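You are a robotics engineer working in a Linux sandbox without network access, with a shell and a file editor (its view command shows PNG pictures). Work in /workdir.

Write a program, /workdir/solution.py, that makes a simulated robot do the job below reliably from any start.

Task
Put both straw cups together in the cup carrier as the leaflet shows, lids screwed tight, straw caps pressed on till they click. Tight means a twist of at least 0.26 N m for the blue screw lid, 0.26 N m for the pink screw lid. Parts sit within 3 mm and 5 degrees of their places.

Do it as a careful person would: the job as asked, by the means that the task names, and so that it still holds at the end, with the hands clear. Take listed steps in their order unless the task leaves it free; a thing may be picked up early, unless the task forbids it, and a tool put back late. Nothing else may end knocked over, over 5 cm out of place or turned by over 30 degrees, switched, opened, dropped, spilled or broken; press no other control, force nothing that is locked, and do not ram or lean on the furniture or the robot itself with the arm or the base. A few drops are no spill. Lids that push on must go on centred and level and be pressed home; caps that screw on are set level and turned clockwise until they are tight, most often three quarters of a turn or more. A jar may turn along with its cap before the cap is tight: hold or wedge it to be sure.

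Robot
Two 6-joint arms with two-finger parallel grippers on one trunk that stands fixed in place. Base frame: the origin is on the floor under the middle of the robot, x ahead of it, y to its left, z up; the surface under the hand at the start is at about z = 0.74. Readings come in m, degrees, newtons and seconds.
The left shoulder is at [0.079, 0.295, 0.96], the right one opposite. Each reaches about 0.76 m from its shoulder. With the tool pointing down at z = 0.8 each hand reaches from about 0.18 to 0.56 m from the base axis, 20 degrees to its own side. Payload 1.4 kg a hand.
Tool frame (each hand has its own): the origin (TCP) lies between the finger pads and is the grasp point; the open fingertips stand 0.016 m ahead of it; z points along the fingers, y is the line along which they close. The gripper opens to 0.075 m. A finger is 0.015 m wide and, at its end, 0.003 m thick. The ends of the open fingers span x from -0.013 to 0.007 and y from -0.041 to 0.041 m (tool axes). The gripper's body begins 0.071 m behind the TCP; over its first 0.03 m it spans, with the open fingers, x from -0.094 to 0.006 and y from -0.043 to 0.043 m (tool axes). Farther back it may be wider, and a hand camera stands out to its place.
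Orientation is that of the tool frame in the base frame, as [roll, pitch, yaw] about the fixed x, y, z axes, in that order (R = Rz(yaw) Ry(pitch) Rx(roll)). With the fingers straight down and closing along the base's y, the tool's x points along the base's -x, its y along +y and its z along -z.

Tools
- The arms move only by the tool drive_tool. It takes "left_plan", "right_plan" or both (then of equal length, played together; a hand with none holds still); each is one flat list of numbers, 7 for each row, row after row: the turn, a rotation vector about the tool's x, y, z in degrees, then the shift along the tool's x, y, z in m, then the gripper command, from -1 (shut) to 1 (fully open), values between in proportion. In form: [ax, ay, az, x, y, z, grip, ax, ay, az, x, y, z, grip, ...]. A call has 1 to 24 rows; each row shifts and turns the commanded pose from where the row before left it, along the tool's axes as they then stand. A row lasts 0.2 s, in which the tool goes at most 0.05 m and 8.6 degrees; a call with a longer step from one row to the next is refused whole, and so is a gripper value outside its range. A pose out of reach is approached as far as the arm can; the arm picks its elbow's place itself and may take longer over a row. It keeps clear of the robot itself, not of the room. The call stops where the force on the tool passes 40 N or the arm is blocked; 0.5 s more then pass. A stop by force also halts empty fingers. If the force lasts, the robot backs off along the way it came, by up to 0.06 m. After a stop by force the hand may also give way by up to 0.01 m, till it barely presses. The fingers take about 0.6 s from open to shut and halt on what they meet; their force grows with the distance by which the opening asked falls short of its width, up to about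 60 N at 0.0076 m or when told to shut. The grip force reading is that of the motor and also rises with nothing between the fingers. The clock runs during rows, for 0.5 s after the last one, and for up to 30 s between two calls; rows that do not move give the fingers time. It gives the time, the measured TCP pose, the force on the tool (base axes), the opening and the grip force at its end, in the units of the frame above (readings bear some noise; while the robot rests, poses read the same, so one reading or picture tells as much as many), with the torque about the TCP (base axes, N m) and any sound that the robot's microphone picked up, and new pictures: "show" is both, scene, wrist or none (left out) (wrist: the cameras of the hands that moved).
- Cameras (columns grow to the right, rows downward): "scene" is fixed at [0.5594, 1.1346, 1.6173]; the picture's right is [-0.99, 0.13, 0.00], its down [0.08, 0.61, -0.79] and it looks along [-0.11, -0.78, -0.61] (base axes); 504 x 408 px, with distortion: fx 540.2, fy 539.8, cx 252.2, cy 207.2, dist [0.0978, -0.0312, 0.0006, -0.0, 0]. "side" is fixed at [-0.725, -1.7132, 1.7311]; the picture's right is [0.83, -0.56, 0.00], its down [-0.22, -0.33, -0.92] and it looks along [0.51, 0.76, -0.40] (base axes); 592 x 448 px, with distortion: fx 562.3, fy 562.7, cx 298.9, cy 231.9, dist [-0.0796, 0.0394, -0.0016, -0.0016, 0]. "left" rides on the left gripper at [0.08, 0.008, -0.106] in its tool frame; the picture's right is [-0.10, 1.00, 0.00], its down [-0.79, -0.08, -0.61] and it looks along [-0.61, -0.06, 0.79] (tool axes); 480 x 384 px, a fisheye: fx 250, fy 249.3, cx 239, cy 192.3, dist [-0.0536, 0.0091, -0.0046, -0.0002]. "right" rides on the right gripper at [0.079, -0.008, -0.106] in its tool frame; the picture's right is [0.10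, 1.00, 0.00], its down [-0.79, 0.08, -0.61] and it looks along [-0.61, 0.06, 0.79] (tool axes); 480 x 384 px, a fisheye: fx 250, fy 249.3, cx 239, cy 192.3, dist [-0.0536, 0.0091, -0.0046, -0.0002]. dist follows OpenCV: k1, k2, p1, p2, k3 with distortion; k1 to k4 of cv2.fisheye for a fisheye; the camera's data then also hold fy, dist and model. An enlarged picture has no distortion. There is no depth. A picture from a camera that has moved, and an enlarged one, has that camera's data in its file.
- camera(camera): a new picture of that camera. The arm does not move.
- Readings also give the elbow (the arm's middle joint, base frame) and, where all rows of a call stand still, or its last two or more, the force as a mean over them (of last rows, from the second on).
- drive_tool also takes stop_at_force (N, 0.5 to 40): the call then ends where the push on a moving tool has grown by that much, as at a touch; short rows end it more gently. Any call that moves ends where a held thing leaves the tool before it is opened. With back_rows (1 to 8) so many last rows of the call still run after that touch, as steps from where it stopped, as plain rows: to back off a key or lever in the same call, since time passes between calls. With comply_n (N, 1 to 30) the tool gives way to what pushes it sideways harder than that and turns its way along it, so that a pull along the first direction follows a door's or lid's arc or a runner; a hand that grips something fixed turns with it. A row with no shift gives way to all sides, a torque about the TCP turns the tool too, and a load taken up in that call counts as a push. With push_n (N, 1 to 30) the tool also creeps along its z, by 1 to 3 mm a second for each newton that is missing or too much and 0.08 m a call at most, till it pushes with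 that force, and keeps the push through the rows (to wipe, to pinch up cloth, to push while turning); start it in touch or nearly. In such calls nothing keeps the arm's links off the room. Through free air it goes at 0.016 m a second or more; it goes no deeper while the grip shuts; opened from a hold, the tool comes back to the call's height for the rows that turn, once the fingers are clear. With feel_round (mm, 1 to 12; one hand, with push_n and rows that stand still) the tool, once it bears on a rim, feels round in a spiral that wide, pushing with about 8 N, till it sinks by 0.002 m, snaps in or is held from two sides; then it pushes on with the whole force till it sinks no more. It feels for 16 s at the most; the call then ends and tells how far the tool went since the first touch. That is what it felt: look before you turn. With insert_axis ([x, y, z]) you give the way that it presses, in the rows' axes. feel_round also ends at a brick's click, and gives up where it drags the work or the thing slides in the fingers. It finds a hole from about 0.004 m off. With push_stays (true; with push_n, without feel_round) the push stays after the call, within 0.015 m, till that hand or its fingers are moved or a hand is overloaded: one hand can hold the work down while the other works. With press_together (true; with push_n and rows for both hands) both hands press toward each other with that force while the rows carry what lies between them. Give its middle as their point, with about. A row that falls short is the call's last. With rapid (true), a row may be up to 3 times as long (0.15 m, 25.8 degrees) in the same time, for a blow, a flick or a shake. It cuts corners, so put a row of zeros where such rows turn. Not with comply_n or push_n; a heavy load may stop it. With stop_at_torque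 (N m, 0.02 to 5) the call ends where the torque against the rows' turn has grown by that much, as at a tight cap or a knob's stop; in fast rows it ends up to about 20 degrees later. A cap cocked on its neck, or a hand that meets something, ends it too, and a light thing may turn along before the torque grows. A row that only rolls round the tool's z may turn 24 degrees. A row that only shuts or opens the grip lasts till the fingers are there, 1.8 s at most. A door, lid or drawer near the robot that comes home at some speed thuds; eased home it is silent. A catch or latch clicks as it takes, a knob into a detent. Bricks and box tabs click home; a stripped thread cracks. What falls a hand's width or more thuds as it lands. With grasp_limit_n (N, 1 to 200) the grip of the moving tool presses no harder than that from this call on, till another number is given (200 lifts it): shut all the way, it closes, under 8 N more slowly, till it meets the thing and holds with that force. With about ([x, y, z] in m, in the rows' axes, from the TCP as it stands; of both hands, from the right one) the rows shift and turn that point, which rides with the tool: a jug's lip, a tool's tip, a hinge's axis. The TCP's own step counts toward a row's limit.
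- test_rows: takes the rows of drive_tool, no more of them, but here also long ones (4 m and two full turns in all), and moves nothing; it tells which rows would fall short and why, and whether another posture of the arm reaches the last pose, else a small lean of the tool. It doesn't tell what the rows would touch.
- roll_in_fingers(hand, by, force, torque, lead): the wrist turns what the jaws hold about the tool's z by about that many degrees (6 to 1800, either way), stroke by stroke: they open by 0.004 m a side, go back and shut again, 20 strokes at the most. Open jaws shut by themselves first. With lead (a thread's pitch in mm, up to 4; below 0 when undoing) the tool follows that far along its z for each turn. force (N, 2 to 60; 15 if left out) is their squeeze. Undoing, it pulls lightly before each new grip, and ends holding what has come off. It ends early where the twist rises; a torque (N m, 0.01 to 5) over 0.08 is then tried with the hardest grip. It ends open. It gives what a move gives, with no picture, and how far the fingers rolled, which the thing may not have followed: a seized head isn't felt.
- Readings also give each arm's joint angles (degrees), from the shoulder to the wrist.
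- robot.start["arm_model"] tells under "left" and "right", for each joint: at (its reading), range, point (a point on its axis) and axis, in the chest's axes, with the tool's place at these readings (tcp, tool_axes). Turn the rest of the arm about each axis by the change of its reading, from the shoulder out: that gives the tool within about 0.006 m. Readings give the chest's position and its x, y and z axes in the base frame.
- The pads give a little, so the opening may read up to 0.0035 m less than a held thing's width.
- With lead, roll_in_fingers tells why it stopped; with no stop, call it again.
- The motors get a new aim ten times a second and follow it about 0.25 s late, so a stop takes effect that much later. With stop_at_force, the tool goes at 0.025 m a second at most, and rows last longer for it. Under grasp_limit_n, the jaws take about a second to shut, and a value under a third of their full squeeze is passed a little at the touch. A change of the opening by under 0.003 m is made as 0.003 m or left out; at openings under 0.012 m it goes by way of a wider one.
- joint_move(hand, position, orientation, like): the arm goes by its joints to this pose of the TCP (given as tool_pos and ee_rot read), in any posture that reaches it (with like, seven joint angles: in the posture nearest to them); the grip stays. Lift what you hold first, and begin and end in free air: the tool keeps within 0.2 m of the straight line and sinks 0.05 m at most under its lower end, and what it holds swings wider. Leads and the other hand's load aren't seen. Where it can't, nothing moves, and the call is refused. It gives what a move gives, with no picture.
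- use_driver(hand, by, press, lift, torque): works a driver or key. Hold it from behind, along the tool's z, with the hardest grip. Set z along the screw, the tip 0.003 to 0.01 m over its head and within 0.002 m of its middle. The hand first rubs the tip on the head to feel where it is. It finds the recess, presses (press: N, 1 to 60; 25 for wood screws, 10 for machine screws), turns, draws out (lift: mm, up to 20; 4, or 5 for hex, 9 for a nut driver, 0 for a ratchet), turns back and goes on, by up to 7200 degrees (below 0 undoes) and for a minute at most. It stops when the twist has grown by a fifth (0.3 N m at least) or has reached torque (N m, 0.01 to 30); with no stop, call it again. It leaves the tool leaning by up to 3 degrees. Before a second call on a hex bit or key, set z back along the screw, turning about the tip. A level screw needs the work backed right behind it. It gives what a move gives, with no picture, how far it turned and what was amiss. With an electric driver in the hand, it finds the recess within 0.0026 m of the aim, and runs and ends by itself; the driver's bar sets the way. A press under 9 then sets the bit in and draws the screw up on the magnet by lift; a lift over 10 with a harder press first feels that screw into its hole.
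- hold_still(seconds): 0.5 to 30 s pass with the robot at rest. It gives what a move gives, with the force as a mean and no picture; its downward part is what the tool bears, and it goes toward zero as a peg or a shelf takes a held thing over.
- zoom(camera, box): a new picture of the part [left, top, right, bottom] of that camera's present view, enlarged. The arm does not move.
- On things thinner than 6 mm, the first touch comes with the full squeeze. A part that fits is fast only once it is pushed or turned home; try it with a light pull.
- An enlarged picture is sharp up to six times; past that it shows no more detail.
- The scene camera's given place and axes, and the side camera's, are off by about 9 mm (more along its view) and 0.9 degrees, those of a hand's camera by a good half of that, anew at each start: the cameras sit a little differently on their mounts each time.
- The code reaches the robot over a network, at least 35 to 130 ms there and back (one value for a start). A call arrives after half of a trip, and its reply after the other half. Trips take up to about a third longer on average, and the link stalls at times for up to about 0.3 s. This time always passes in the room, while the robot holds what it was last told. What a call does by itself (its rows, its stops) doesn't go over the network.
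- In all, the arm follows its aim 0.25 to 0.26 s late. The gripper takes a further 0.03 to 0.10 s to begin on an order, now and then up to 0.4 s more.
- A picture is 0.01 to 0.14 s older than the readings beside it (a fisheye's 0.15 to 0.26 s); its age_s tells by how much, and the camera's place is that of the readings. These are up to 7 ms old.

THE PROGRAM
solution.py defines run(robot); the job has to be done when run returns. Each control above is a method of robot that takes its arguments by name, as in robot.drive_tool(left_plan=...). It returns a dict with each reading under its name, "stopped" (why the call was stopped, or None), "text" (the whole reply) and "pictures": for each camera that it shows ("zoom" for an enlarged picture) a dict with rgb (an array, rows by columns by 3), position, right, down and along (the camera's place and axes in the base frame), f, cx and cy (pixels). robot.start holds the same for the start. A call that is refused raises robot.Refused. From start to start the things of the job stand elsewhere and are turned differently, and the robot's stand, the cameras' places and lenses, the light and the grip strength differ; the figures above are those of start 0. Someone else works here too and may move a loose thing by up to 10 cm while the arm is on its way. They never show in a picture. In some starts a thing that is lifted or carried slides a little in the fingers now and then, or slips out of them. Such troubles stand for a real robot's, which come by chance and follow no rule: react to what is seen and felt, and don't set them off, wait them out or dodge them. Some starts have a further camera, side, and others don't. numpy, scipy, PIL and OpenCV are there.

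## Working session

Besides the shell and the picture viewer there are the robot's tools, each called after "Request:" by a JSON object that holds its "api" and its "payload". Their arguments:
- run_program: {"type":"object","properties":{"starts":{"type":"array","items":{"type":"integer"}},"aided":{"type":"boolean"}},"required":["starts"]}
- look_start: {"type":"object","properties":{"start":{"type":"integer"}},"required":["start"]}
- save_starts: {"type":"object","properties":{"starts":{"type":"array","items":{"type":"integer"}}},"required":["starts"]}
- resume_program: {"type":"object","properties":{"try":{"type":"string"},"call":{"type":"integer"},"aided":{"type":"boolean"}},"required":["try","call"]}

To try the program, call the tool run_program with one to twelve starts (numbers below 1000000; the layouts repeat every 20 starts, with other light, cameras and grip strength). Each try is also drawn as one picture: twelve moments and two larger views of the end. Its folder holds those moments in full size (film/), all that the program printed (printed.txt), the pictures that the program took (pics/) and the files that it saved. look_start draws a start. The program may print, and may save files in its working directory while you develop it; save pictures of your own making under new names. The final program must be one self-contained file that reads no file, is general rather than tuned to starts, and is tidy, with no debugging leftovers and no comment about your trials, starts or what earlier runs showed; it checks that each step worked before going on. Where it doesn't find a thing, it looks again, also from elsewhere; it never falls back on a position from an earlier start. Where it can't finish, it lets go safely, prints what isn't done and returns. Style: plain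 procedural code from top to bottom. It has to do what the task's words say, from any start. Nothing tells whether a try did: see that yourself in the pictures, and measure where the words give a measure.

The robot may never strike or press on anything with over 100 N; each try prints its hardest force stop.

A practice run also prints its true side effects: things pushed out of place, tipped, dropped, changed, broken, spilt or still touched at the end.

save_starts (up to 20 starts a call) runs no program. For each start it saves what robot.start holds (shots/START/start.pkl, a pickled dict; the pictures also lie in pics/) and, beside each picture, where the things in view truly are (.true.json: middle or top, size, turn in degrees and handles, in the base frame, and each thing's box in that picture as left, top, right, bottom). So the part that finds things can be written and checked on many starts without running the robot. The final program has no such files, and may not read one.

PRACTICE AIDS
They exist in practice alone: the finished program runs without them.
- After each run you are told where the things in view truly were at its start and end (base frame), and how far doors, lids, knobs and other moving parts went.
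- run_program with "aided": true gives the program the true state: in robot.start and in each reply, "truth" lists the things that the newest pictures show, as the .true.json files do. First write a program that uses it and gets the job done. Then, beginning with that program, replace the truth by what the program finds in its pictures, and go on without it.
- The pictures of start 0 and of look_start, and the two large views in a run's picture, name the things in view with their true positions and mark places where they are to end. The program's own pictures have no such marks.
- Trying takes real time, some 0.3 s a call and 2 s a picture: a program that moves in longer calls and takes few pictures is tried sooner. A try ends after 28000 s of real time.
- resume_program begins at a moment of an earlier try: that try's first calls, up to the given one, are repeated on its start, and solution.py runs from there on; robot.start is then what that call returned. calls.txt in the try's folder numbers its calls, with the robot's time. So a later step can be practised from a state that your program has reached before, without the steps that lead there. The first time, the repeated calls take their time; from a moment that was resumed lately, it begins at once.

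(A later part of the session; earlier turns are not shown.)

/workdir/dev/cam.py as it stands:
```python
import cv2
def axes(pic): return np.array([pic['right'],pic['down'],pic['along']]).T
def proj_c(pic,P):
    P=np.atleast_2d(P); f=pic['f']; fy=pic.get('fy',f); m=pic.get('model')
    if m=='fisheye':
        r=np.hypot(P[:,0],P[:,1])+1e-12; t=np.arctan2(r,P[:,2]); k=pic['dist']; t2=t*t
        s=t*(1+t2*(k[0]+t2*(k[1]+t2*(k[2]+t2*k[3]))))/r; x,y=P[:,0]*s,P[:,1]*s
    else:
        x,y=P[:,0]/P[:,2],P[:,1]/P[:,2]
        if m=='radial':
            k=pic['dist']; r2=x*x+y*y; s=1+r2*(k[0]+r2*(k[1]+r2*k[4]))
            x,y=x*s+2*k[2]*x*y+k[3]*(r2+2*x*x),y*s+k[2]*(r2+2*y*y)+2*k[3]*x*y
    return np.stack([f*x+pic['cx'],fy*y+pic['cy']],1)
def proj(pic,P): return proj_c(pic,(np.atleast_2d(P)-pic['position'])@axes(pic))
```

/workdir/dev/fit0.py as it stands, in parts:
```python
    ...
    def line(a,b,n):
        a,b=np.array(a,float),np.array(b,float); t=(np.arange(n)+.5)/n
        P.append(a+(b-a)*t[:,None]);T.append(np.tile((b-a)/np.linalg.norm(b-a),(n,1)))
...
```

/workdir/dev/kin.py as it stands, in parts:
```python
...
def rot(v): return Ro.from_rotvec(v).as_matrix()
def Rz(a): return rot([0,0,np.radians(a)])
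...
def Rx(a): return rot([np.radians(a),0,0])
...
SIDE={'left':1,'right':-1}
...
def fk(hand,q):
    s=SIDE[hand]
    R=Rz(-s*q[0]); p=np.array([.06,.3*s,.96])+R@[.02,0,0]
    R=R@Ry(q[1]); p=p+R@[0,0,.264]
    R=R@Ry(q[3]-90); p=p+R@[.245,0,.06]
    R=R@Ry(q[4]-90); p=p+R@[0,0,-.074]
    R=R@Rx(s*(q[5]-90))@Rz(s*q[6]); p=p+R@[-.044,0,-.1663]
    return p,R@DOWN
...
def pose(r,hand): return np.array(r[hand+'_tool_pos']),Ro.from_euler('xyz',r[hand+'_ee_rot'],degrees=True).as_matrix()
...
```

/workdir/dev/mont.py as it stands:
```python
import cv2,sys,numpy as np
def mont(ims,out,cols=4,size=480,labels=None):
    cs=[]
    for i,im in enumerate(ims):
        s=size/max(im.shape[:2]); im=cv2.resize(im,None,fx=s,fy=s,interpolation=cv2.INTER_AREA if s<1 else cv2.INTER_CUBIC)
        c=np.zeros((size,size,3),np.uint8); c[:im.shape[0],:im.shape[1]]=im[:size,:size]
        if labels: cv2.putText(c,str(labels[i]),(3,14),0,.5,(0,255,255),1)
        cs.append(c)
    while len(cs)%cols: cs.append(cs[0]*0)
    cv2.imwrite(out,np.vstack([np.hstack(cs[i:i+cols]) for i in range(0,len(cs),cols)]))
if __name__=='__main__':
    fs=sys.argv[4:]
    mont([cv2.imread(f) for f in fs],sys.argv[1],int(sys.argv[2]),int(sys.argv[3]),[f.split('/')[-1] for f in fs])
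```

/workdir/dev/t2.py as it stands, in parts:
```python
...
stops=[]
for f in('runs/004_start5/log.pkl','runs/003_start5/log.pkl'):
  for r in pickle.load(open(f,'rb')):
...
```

View /workdir/v/z.png

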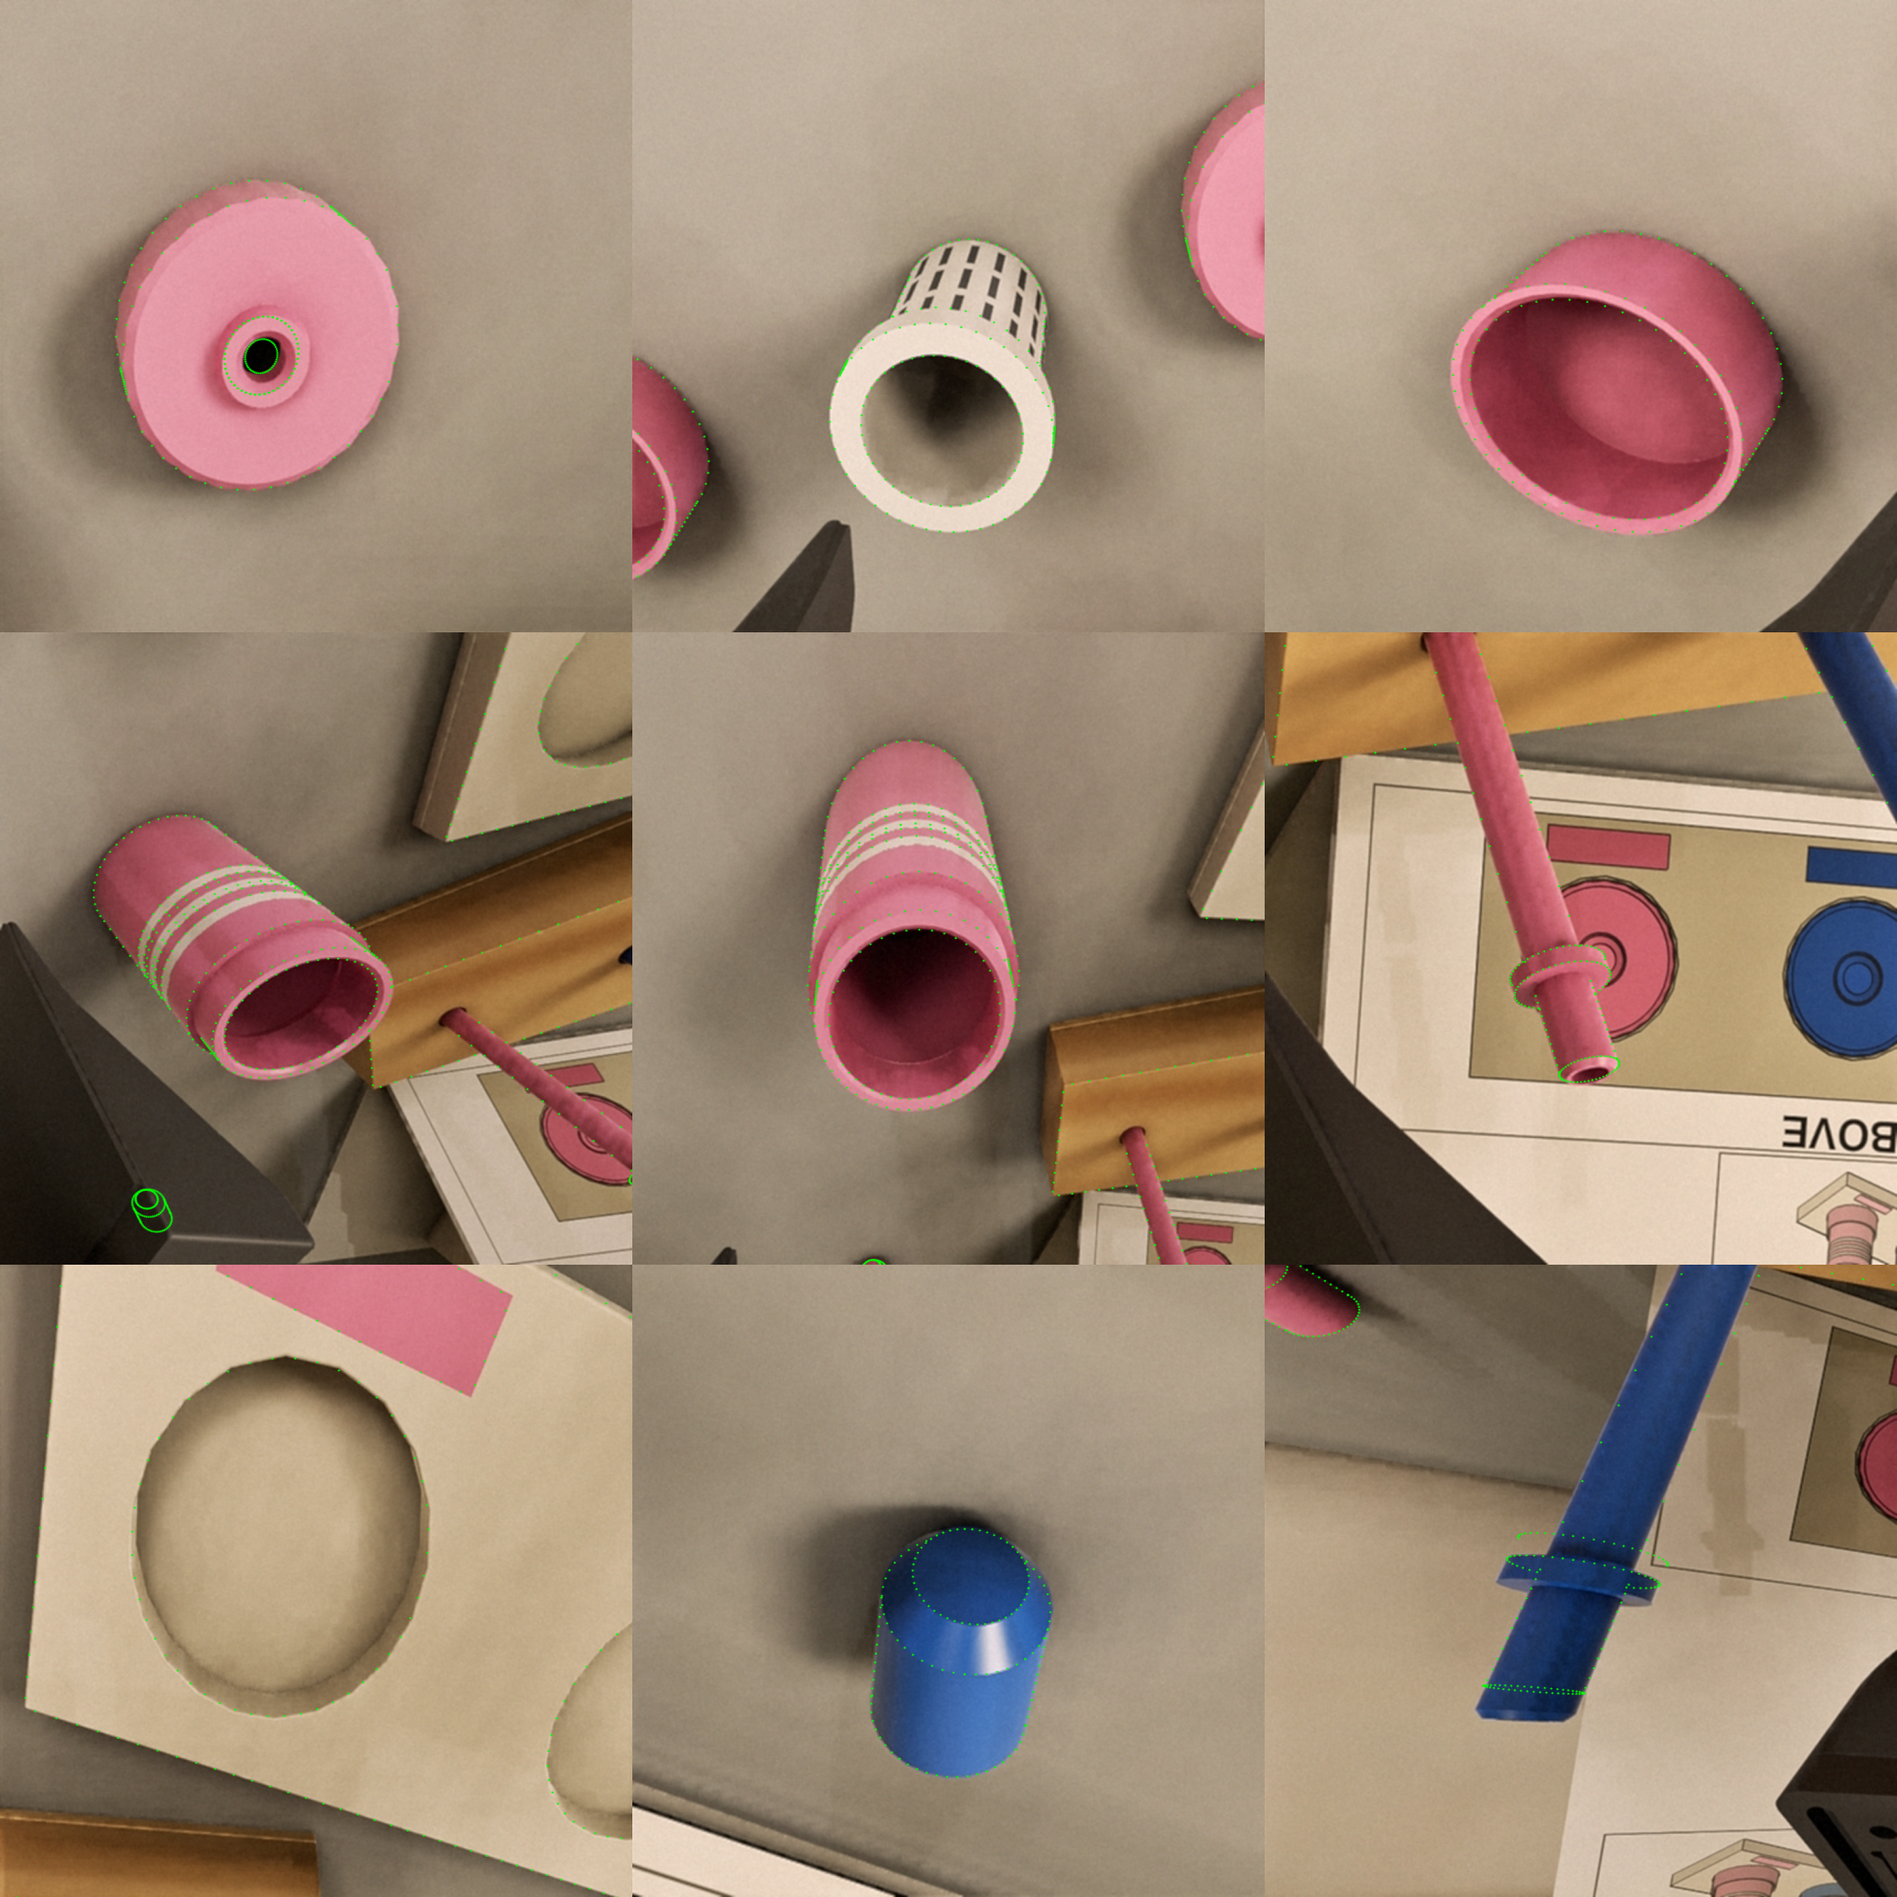

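```bash
cd /workdir; cat > dev/t4.py <<'E'
exec(open('/workdir/dev/fit0.py').read())
stops,objs,d=pickle.load(open('dev/ba.pkl','rb'))
stops=[s for i,s in enumerate(stops) if i not in(9,11,12,13,15,16,24)]
h='right'
Q=np.array([s['r']['right_joint angles'] for s in stops])
p,R=fk(h,Q[0]); pic=stops[0]['pics'][0]; cp0=R.T@(pic['position']-p); cR0=R.T@axes(pic); print(cp0,cR0)
J=[0,1,3,4,5,6]
def grav(q):
    def U(q):
        p,R=fk(h,q); a=np.radians(q[1]); b=np.radians(q[1]+q[3]-90)
        z1=.264*np.cos(a); z2=-.245*np.sin(b)+.06*np.cos(b)
        return 9.8*(1.4*z1/2+1.0*(z1+z2/2)+.5*(z1+z2)+1.0*(p+R@[-.044,0,-.14])[2])
    return np.array([-(U(q+np.eye(7)[j]*.01)-U(q))/np.radians(.01) for j in J])
G=np.array([grav(q) for q in Q]); print(G)
def res(x,mode):
    out=[]
    for q,s,g in zip(Q,stops,G):
        q=q.copy(); q[J]+=x[:6]
        if mode>0: q[J]+=g*x[12:18]
        p,R=fk(h,q); cp=p+R@(cp0+x[6:9]/1000); cR=R@rot(np.radians(x[9:12]))@cR0
        P=s['cp']+s['cR'][:,2]*.15
        out.append(np.r_[(cp+cR[:,2]*.15-P)*1000,np.degrees(Ro.from_matrix(cR@s['cR'].T).as_rotvec())*4])
    return np.r_[np.ravel(out),x[:6]/3,x[6:9]/4,x[9:12]/.4,x[12:]/.5]
for mode in(0,1):
    r=least_squares(res,np.zeros(18),args=(mode,)); print(r.x); print((r.fun[:len(Q)*6].reshape(-1,6)/[1,1,1,4,4,4]).round(2))
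ims=[]
for i in range(20):
    s=pickle.load(open(f'shots/{i}/start.pkl','rb'))
    ims.append(s['pictures']['right']['rgb'][:,:,::-1])
mont(ims,'v/z.png',5,390)
E
time python3 dev/t4.py
```

```text
[ 0.0796 -0.0082 -0.1053] [[ 0.0993 -0.7865 -0.6095]
 [ 0.995   0.078   0.0616]
 [-0.0009 -0.6126  0.7903]]
[[-0.      6.3474  4.838   0.0102  0.0004 -0.    ]
 [-0.      8.8736  4.8592  0.0085  0.0004 -0.    ]
 [-0.     10.1231  4.8009 -0.0035 -0.0005 -0.    ]
 [-0.      9.6172  5.0592  0.1401 -0.0022 -0.    ]
 [-0.      9.7728  5.2631  0.4075  0.0078 -0.    ]
 [-0.     10.5198  5.3428  0.4246  0.0073 -0.    ]
 [-0.      8.9045  5.3266  0.4058  0.0143  0.    ]
 [-0.      9.7735  5.1194  0.3361  0.0008 -0.    ]
 [-0.      9.8439  5.1898  0.3232  0.0008 -0.    ]
 [-0.     10.1162  4.8718 -0.0258  0.0004 -0.    ]
 [-0.     10.1079  4.8747 -0.0241  0.0004 -0.    ]
 [-0.      8.2197  4.8253  0.0051  0.0018 -0.    ]
 [-0.      9.122   4.7464 -0.0001  0.0018 -0.    ]
 [-0.      7.7997  4.8726  0.3198  0.0136 -0.    ]
 [-0.      9.1813  4.7567  0.0102  0.0022 -0.    ]
 [-0.      9.0028  4.6764 -0.019  -0.     -0.    ]
 [-0.      9.6576  4.9439  0.0085 -0.     -0.    ]
 [-0.      9.4884  4.7391 -0.2044  0.0132 -0.    ]
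 [-0.      9.485   4.7358 -0.2077  0.014  -0.    ]]
[-0.417   1.1829 -0.5914  0.6819 -0.3364  2.3962 -3.2729 -1.218  -5.5655 -0.5786 -0.2114  0.0736  0.      0.      0.      0.      0.      0.    ]
[[ 0.3  -1.26  0.86 -0.36  0.44 -0.07]
 [-1.51 -2.33 -0.63 -0.39  0.59 -0.24]
 [-3.45 -3.35 -0.39 -0.61  0.12 -0.23]
 [-2.01 -1.5  -0.15 -0.8  -0.14 -0.12]
 [-1.25  0.09  0.12 -0.26 -0.35  0.12]
 [-1.71  0.19 -1.38 -0.34 -0.21 -0.03]
 [-1.19 -0.4  -0.85  0.01  0.17  0.14]
 [-0.6   1.27 -0.33  0.11 -0.25 -0.08]
 [ 0.24  2.09  0.97  0.49 -0.2  -0.16]
 [-0.24 -0.03 -0.24  0.13  0.13 -0.37]
 [-0.42  0.75  0.34  0.09  0.14 -0.45]
 [ 1.52  2.51 -2.79  0.29 -0.09  0.14]
 [ 0.29  2.38 -0.67  0.22 -0.22 -0.04]
 [ 1.46  2.59  1.72  0.37 -0.49  0.66]
 [ 0.23  3.14 -0.14 -0.42  0.24  0.68]
 [ 1.4  -1.87  3.8   0.02  0.6  -0.67]
 [-0.79  1.48 -0.4   0.3   0.01  0.78]
 [-0.9  -1.2  -0.26  0.35  0.18 -0.24]
 [-0.17 -1.28 -0.54  0.47  0.3  -0.13]]
[-0.4376  1.3599  1.4694  0.9958 -0.3818  2.3753 -2.6151 -1.1852 -4.5026 -0.5395 -0.2945  0.0716  0.     -0.0045 -0.5076  0.8569  0.0828  0.    ]
[[ 0.38 -1.31  0.89 -0.35  0.43 -0.07]
 [-1.46 -2.43 -0.69 -0.38  0.55 -0.24]
 [-3.55 -3.39 -0.63 -0.61  0.1  -0.23]
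 [-1.96 -1.52  0.15 -0.81 -0.16 -0.12]
 [-1.19  0.01  0.57 -0.25 -0.26  0.12]
 [-1.72  0.1  -0.73 -0.34 -0.14 -0.03]
 [-1.11 -0.47 -0.16  0.01  0.23  0.14]
 [-0.62  1.2  -0.18  0.07 -0.14 -0.08]
 [ 0.3   2.06  1.36  0.45 -0.14 -0.16]
 [-0.18 -0.03 -0.31  0.16  0.07 -0.37]
 [-0.36  0.75  0.28  0.11  0.07 -0.45]
 [ 1.53  2.63 -2.88  0.28 -0.09  0.14]
 [ 0.12  2.47 -0.97  0.19 -0.2  -0.04]
 [ 1.06  2.38  1.28  0.3  -0.27  0.66]
 [ 0.47  2.8  -0.48 -0.35  0.29  0.68]
 [ 1.35 -1.41  3.34 -0.06  0.72 -0.67]
 [-0.9   1.57 -0.29  0.29 -0.05  0.78]
 [-0.8  -1.01 -0.58  0.37  0.04 -0.24]
 [-0.07 -1.09 -0.87  0.49  0.16 -0.13]]
real	0m1.195s
user	0m1.241s
sys	0m0.112s
```

View /workdir/v/z.png

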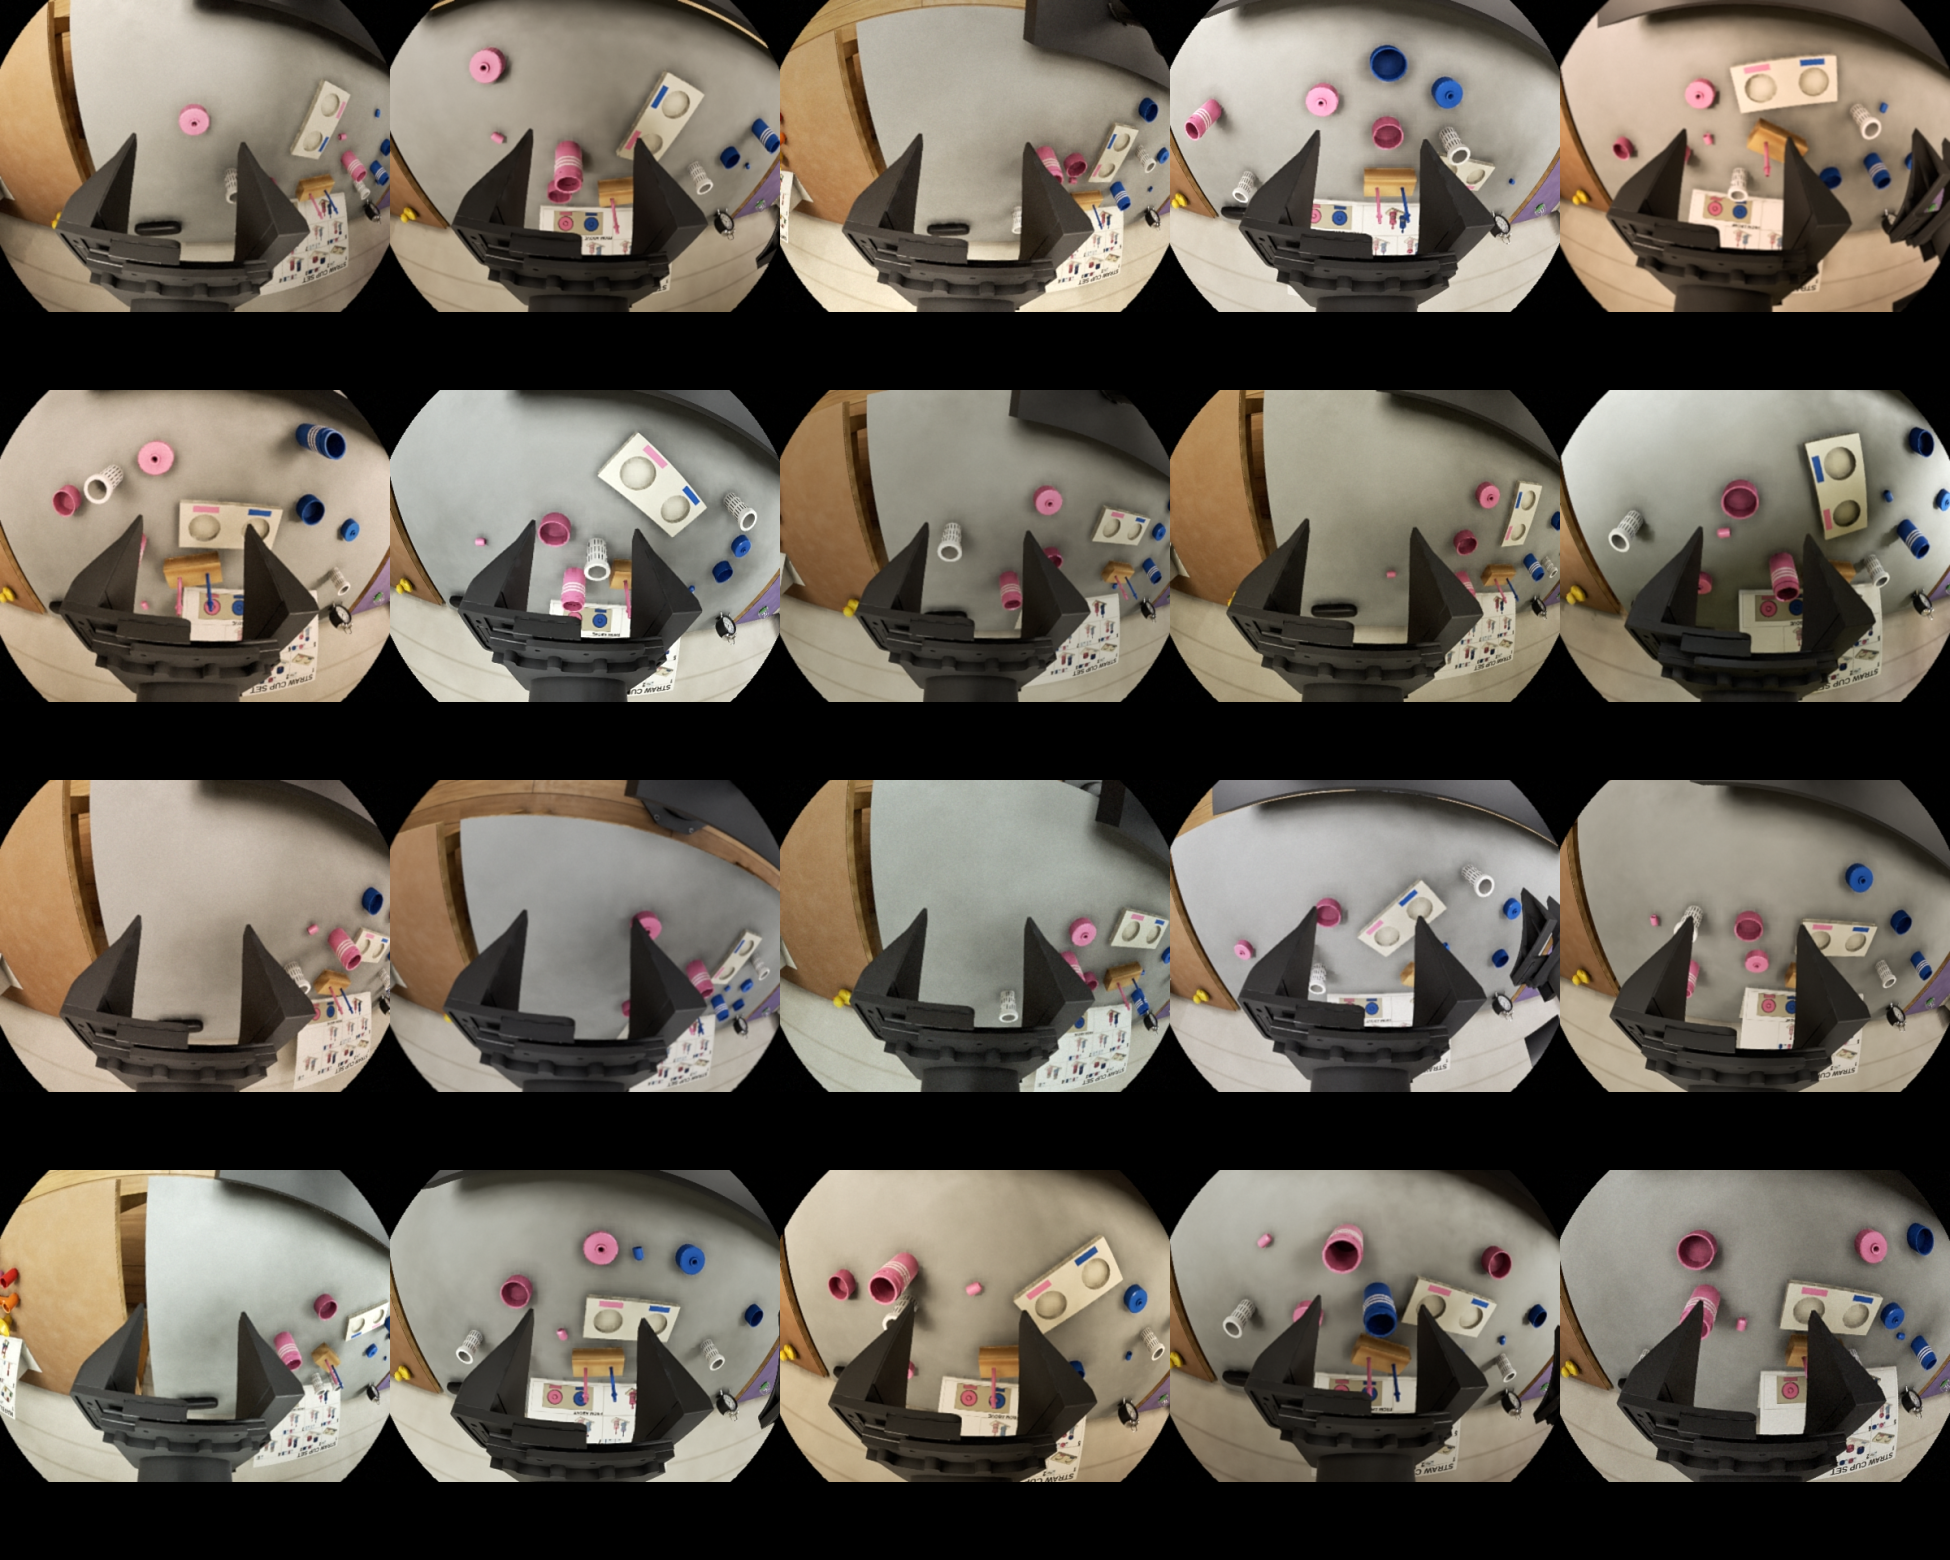

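```bash
cd /workdir; cat > dev/t5.py <<'E'
exec(open('/workdir/dev/fit0.py').read())
log=pickle.load(open('runs/004_start5/log.pkl','rb'))
ims=[]
for i,r in enumerate(log):
    if r.get('name')=='fingers':
        pic=r['pictures']['zoom']; print(log[i-1]['right_finger_gap'],pic['f'],pic['cx'],pic['cy'])
        im=(255*(pic['rgb'][:,:,::-1]/255.)**.55).astype(np.uint8); im=cv2.resize(im,None,fx=2,fy=2,interpolation=cv2.INTER_CUBIC)
        for k in range(0,480,40):
            cv2.line(im,(2*k,0),(2*k,8),(0,0,255));cv2.putText(im,str(k),(2*k,20),0,.4,(0,0,255));cv2.line(im,(0,2*k),(8,2*k),(0,0,255));cv2.putText(im,str(k),(10,2*k+4),0,.4,(0,0,255))
        ims.append(im)
cv2.imwrite('v/z.png',np.hstack(ims[:2]))
E
python3 dev/t5.py
```

```text
0.075 497.4 237.1 165.9
0.038 497.4 237.1 165.9
0.0 497.4 237.1 165.9
```

View /workdir/v/z.png

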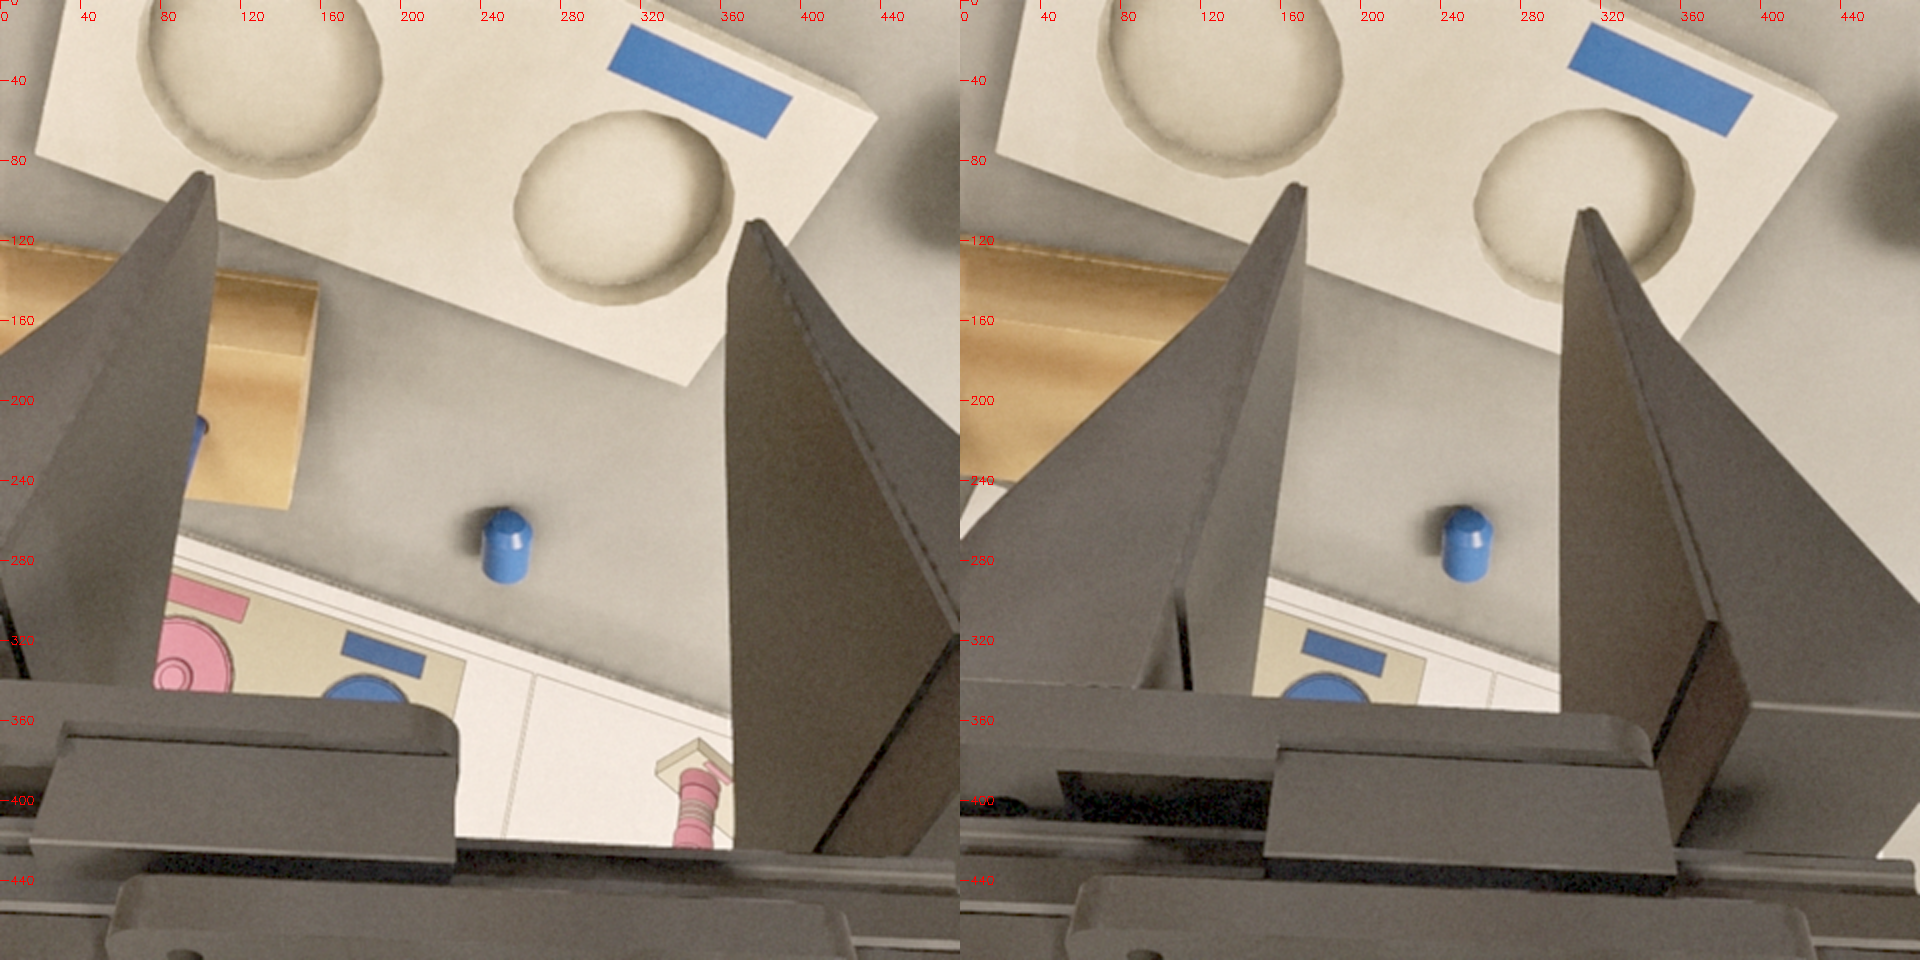

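```bash
cd /workdir; cat > dev/t6.py <<'E'
exec(open('/workdir/dev/fit0.py').read())
CR={};CP={}
for h in SIDE:
    a=[];b=[]
    for i in range(20):
        s=pickle.load(open(f'shots/{i}/start.pkl','rb')); p,R=pose(s,h); pic=s['pictures'][h]
        a.append(R.T@(pic['position']-p));b.append(R.T@axes(pic))
    CP[h]=np.mean(a,0);CR[h]=Ro.from_matrix(np.array(b)).mean().as_matrix(); print(h,CP[h],np.std(a,0),Ro.from_matrix(CR[h]).as_euler('xyz',degrees=True));print(CR[h])
pic=dict(f=497.4,cx=237.1,cy=165.9)
obs={'tipin':[(-1,75,214,177),(1,75,746,221),(-1,37.5,347,188),(1,37.5,618,210)],
'tipout':[(-1,75,196,172),(1,75,764,220),(-1,37.5,331,184),(1,37.5,636,209)],
'kneein':[(-1,75,219,235),(1,75,728,280),(-1,37.5,347,250),(1,37.5,605,270)],
'kneeout':[(-1,75,105,278),(1,75,858,342),(-1,37.5,265,290),(1,37.5,705,326)],
'padnear':[(1,75,955,635),(-1,37.5,222,592),(1,37.5,757,618),(-1,75,3,590)]}
def res(x):
    out=[]
    for k,(n,l) in enumerate(obs.items()):
        X=x[1+3*k:4+3*k]
        for s,g,u,v in l:
            P=np.array([X[0],s*(g/2+X[1])+x[0],X[2]])/1000
            out+=list(proj_c(pic,(P-CP['right'])@CR['right'])[0]-[(u+.5)/2-.5,(v+.5)/2-.5])
    return out
r=least_squares(res,np.zeros(16)); print(r.x[0],r.x[1:].reshape(-1,3),np.round(r.fun,1))
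for s,u,v in((-1,154,690),(-1,190,470),(1,735,848),(1,728,600),(1,725,450)):
    d=CR['right']@[((u+.5)/2-.5-237.1)/497.4,((v+.5)/2-.5-165.9)/497.4,1]; t=((s*37.5+r.x[0])/1000-CP['right'][1])/d[1]; print((CP['right']+t*d)*1000)
E
python3 dev/t6.py
```

```text
left [ 0.0796  0.0078 -0.1058] [0.0005 0.0003 0.0002] [-37.7415   0.0093  95.5846]
[[-0.0973 -0.787  -0.6092]
 [ 0.9953 -0.0771 -0.0594]
 [-0.0002 -0.6121  0.7908]]
right [ 0.0795 -0.0078 -0.1052] [0.0002 0.0003 0.0002] [-37.7422   0.0053  84.3904]
[[ 0.0977 -0.787  -0.6092]
 [ 0.9952  0.0772  0.0599]
 [-0.0001 -0.6121  0.7908]]
0.852325896944761 [[  6.9309   1.1297  20.616 ]
 [  7.9739   3.3666  19.5996]
 [ -2.9823   0.8784  19.8772]
 [  9.421    7.6967  -9.6261]
 [  6.8978   4.8237 -50.7817]] [ 0.8 -0.4 -0.1  0.3  0.2 -0.2  1.1  0.5  0.8 -0.1  0.   0.2  0.  -0.3  0.8  0.3  0.7  1.4  0.  -0.2  0.1 -0.9  0.9 -0.2 -0.5  0.5 -0.5 -1.7  0.5  0.9  0.7  0.3 -0.1
  1.3 -0.2  0.4 -2.1  3.6 -1.2 -5.3]
[-34.9099 -36.6477 -34.5712]
[-21.0839 -36.6477 -10.0791]
[-47.4421  38.3523 -44.6493]
[-30.426   38.3523 -18.8185]
[-18.3738  38.3523  -1.5284]
```

```bash
cd /workdir; cat > dev/t7.py <<'E'
exec(open('/workdir/dev/fit0.py').read())
stops,objs,d=pickle.load(open('dev/ba.pkl','rb'))
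for s in stops:
    l=[t for t in s['r']['truth'] if t['name']=='leaflet']
    if l: print(l); L=l[0]; break
# rectify onto candidate plane
s=stops[9]; 
ims=[]
for s,pic in((stops[5],stops[5]['pics'][0]),(stops[7],stops[7]['pics'][3]),(stops[9],stops[9]['pics'][0])):
    tilt=np.degrees(np.arccos(.266/L['size'][1])) if L['size'][1]>.266 else 0
    R=Rz(L['yaw'])@Rx(90-30)
    u,v=np.meshgrid(np.arange(-200,200,.625),np.arange(200,-200,-.625))
    P=np.array(L['centre'])+(np.stack([u,v,0*u],-1).reshape(-1,3)/1000)@R.T
    uv=proj_c(pic,(P-s['cp'])@s['cR']).reshape(u.shape+(2,)).astype(np.float32)
    ims.append(cv2.remap(pic['rgb'][:,:,::-1],uv[...,0],uv[...,1],1))
cv2.imwrite('v/z.png',np.hstack(ims))
E
python3 dev/t7.py
```

```text
[{'name': 'leaflet', 'centre': [0.749, -0.025, 0.873], 'size': [0.42, 0.193, 0.265], 'yaw': -95.0, 'tilt': 0, 'foot_top_z': [0.74, 1.005]}]
```

View /workdir/v/z.png

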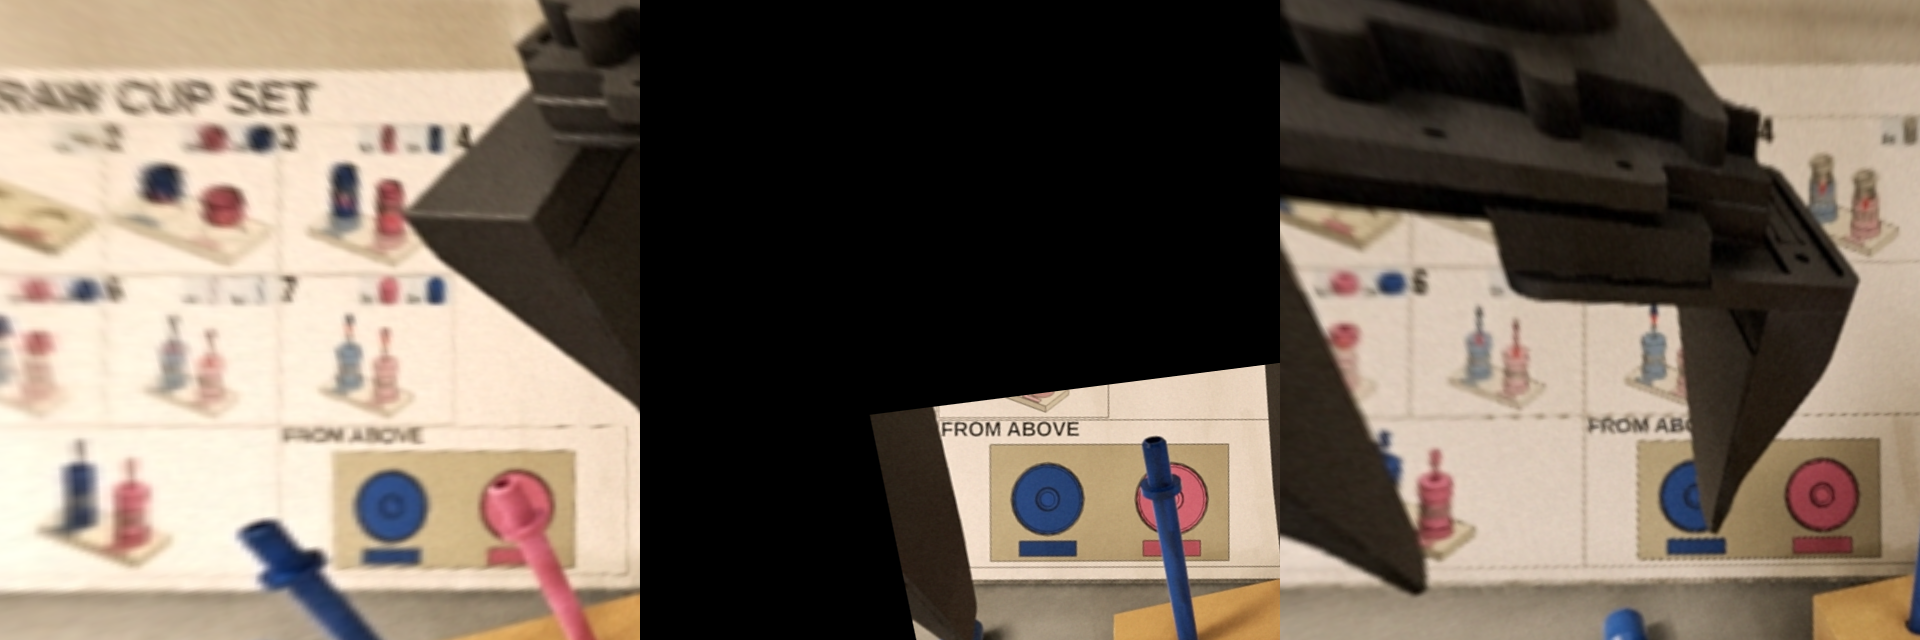

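```bash
cd /workdir; cat > dev/t7.py <<'E'
exec(open('/workdir/dev/fit0.py').read())
stops,objs,d=pickle.load(open('dev/ba.pkl','rb'))
ims=[]
for s,pic in((stops[5],stops[5]['pics'][0]),(stops[7],stops[7]['pics'][3]),(stops[5],stops[5]['pics'][2]),(stops[9],stops[9]['pics'][0])):
    R=Rz(-95)@Rx(90-28)
    o=np.array([.749,-.025,.74])+Rz(-95)@[0,-.0965,0]
    u,v=np.meshgrid(np.arange(-220,220,.5),np.arange(310,-10,-.5))
    P=o+(np.stack([u,v,0*u],-1).reshape(-1,3)/1000)@R.T
    uv=proj_c(pic,(P-s['cp'])@s['cR']).reshape(u.shape+(2,)).astype(np.float32)
    ims.append(cv2.remap(pic['rgb'][:,:,::-1],uv[...,0],uv[...,1],1))
cv2.imwrite('v/z.png',np.vstack([np.hstack(ims[:2]),np.hstack(ims[2:])]))
E
python3 dev/t7.py
```

```text
(no output)
```

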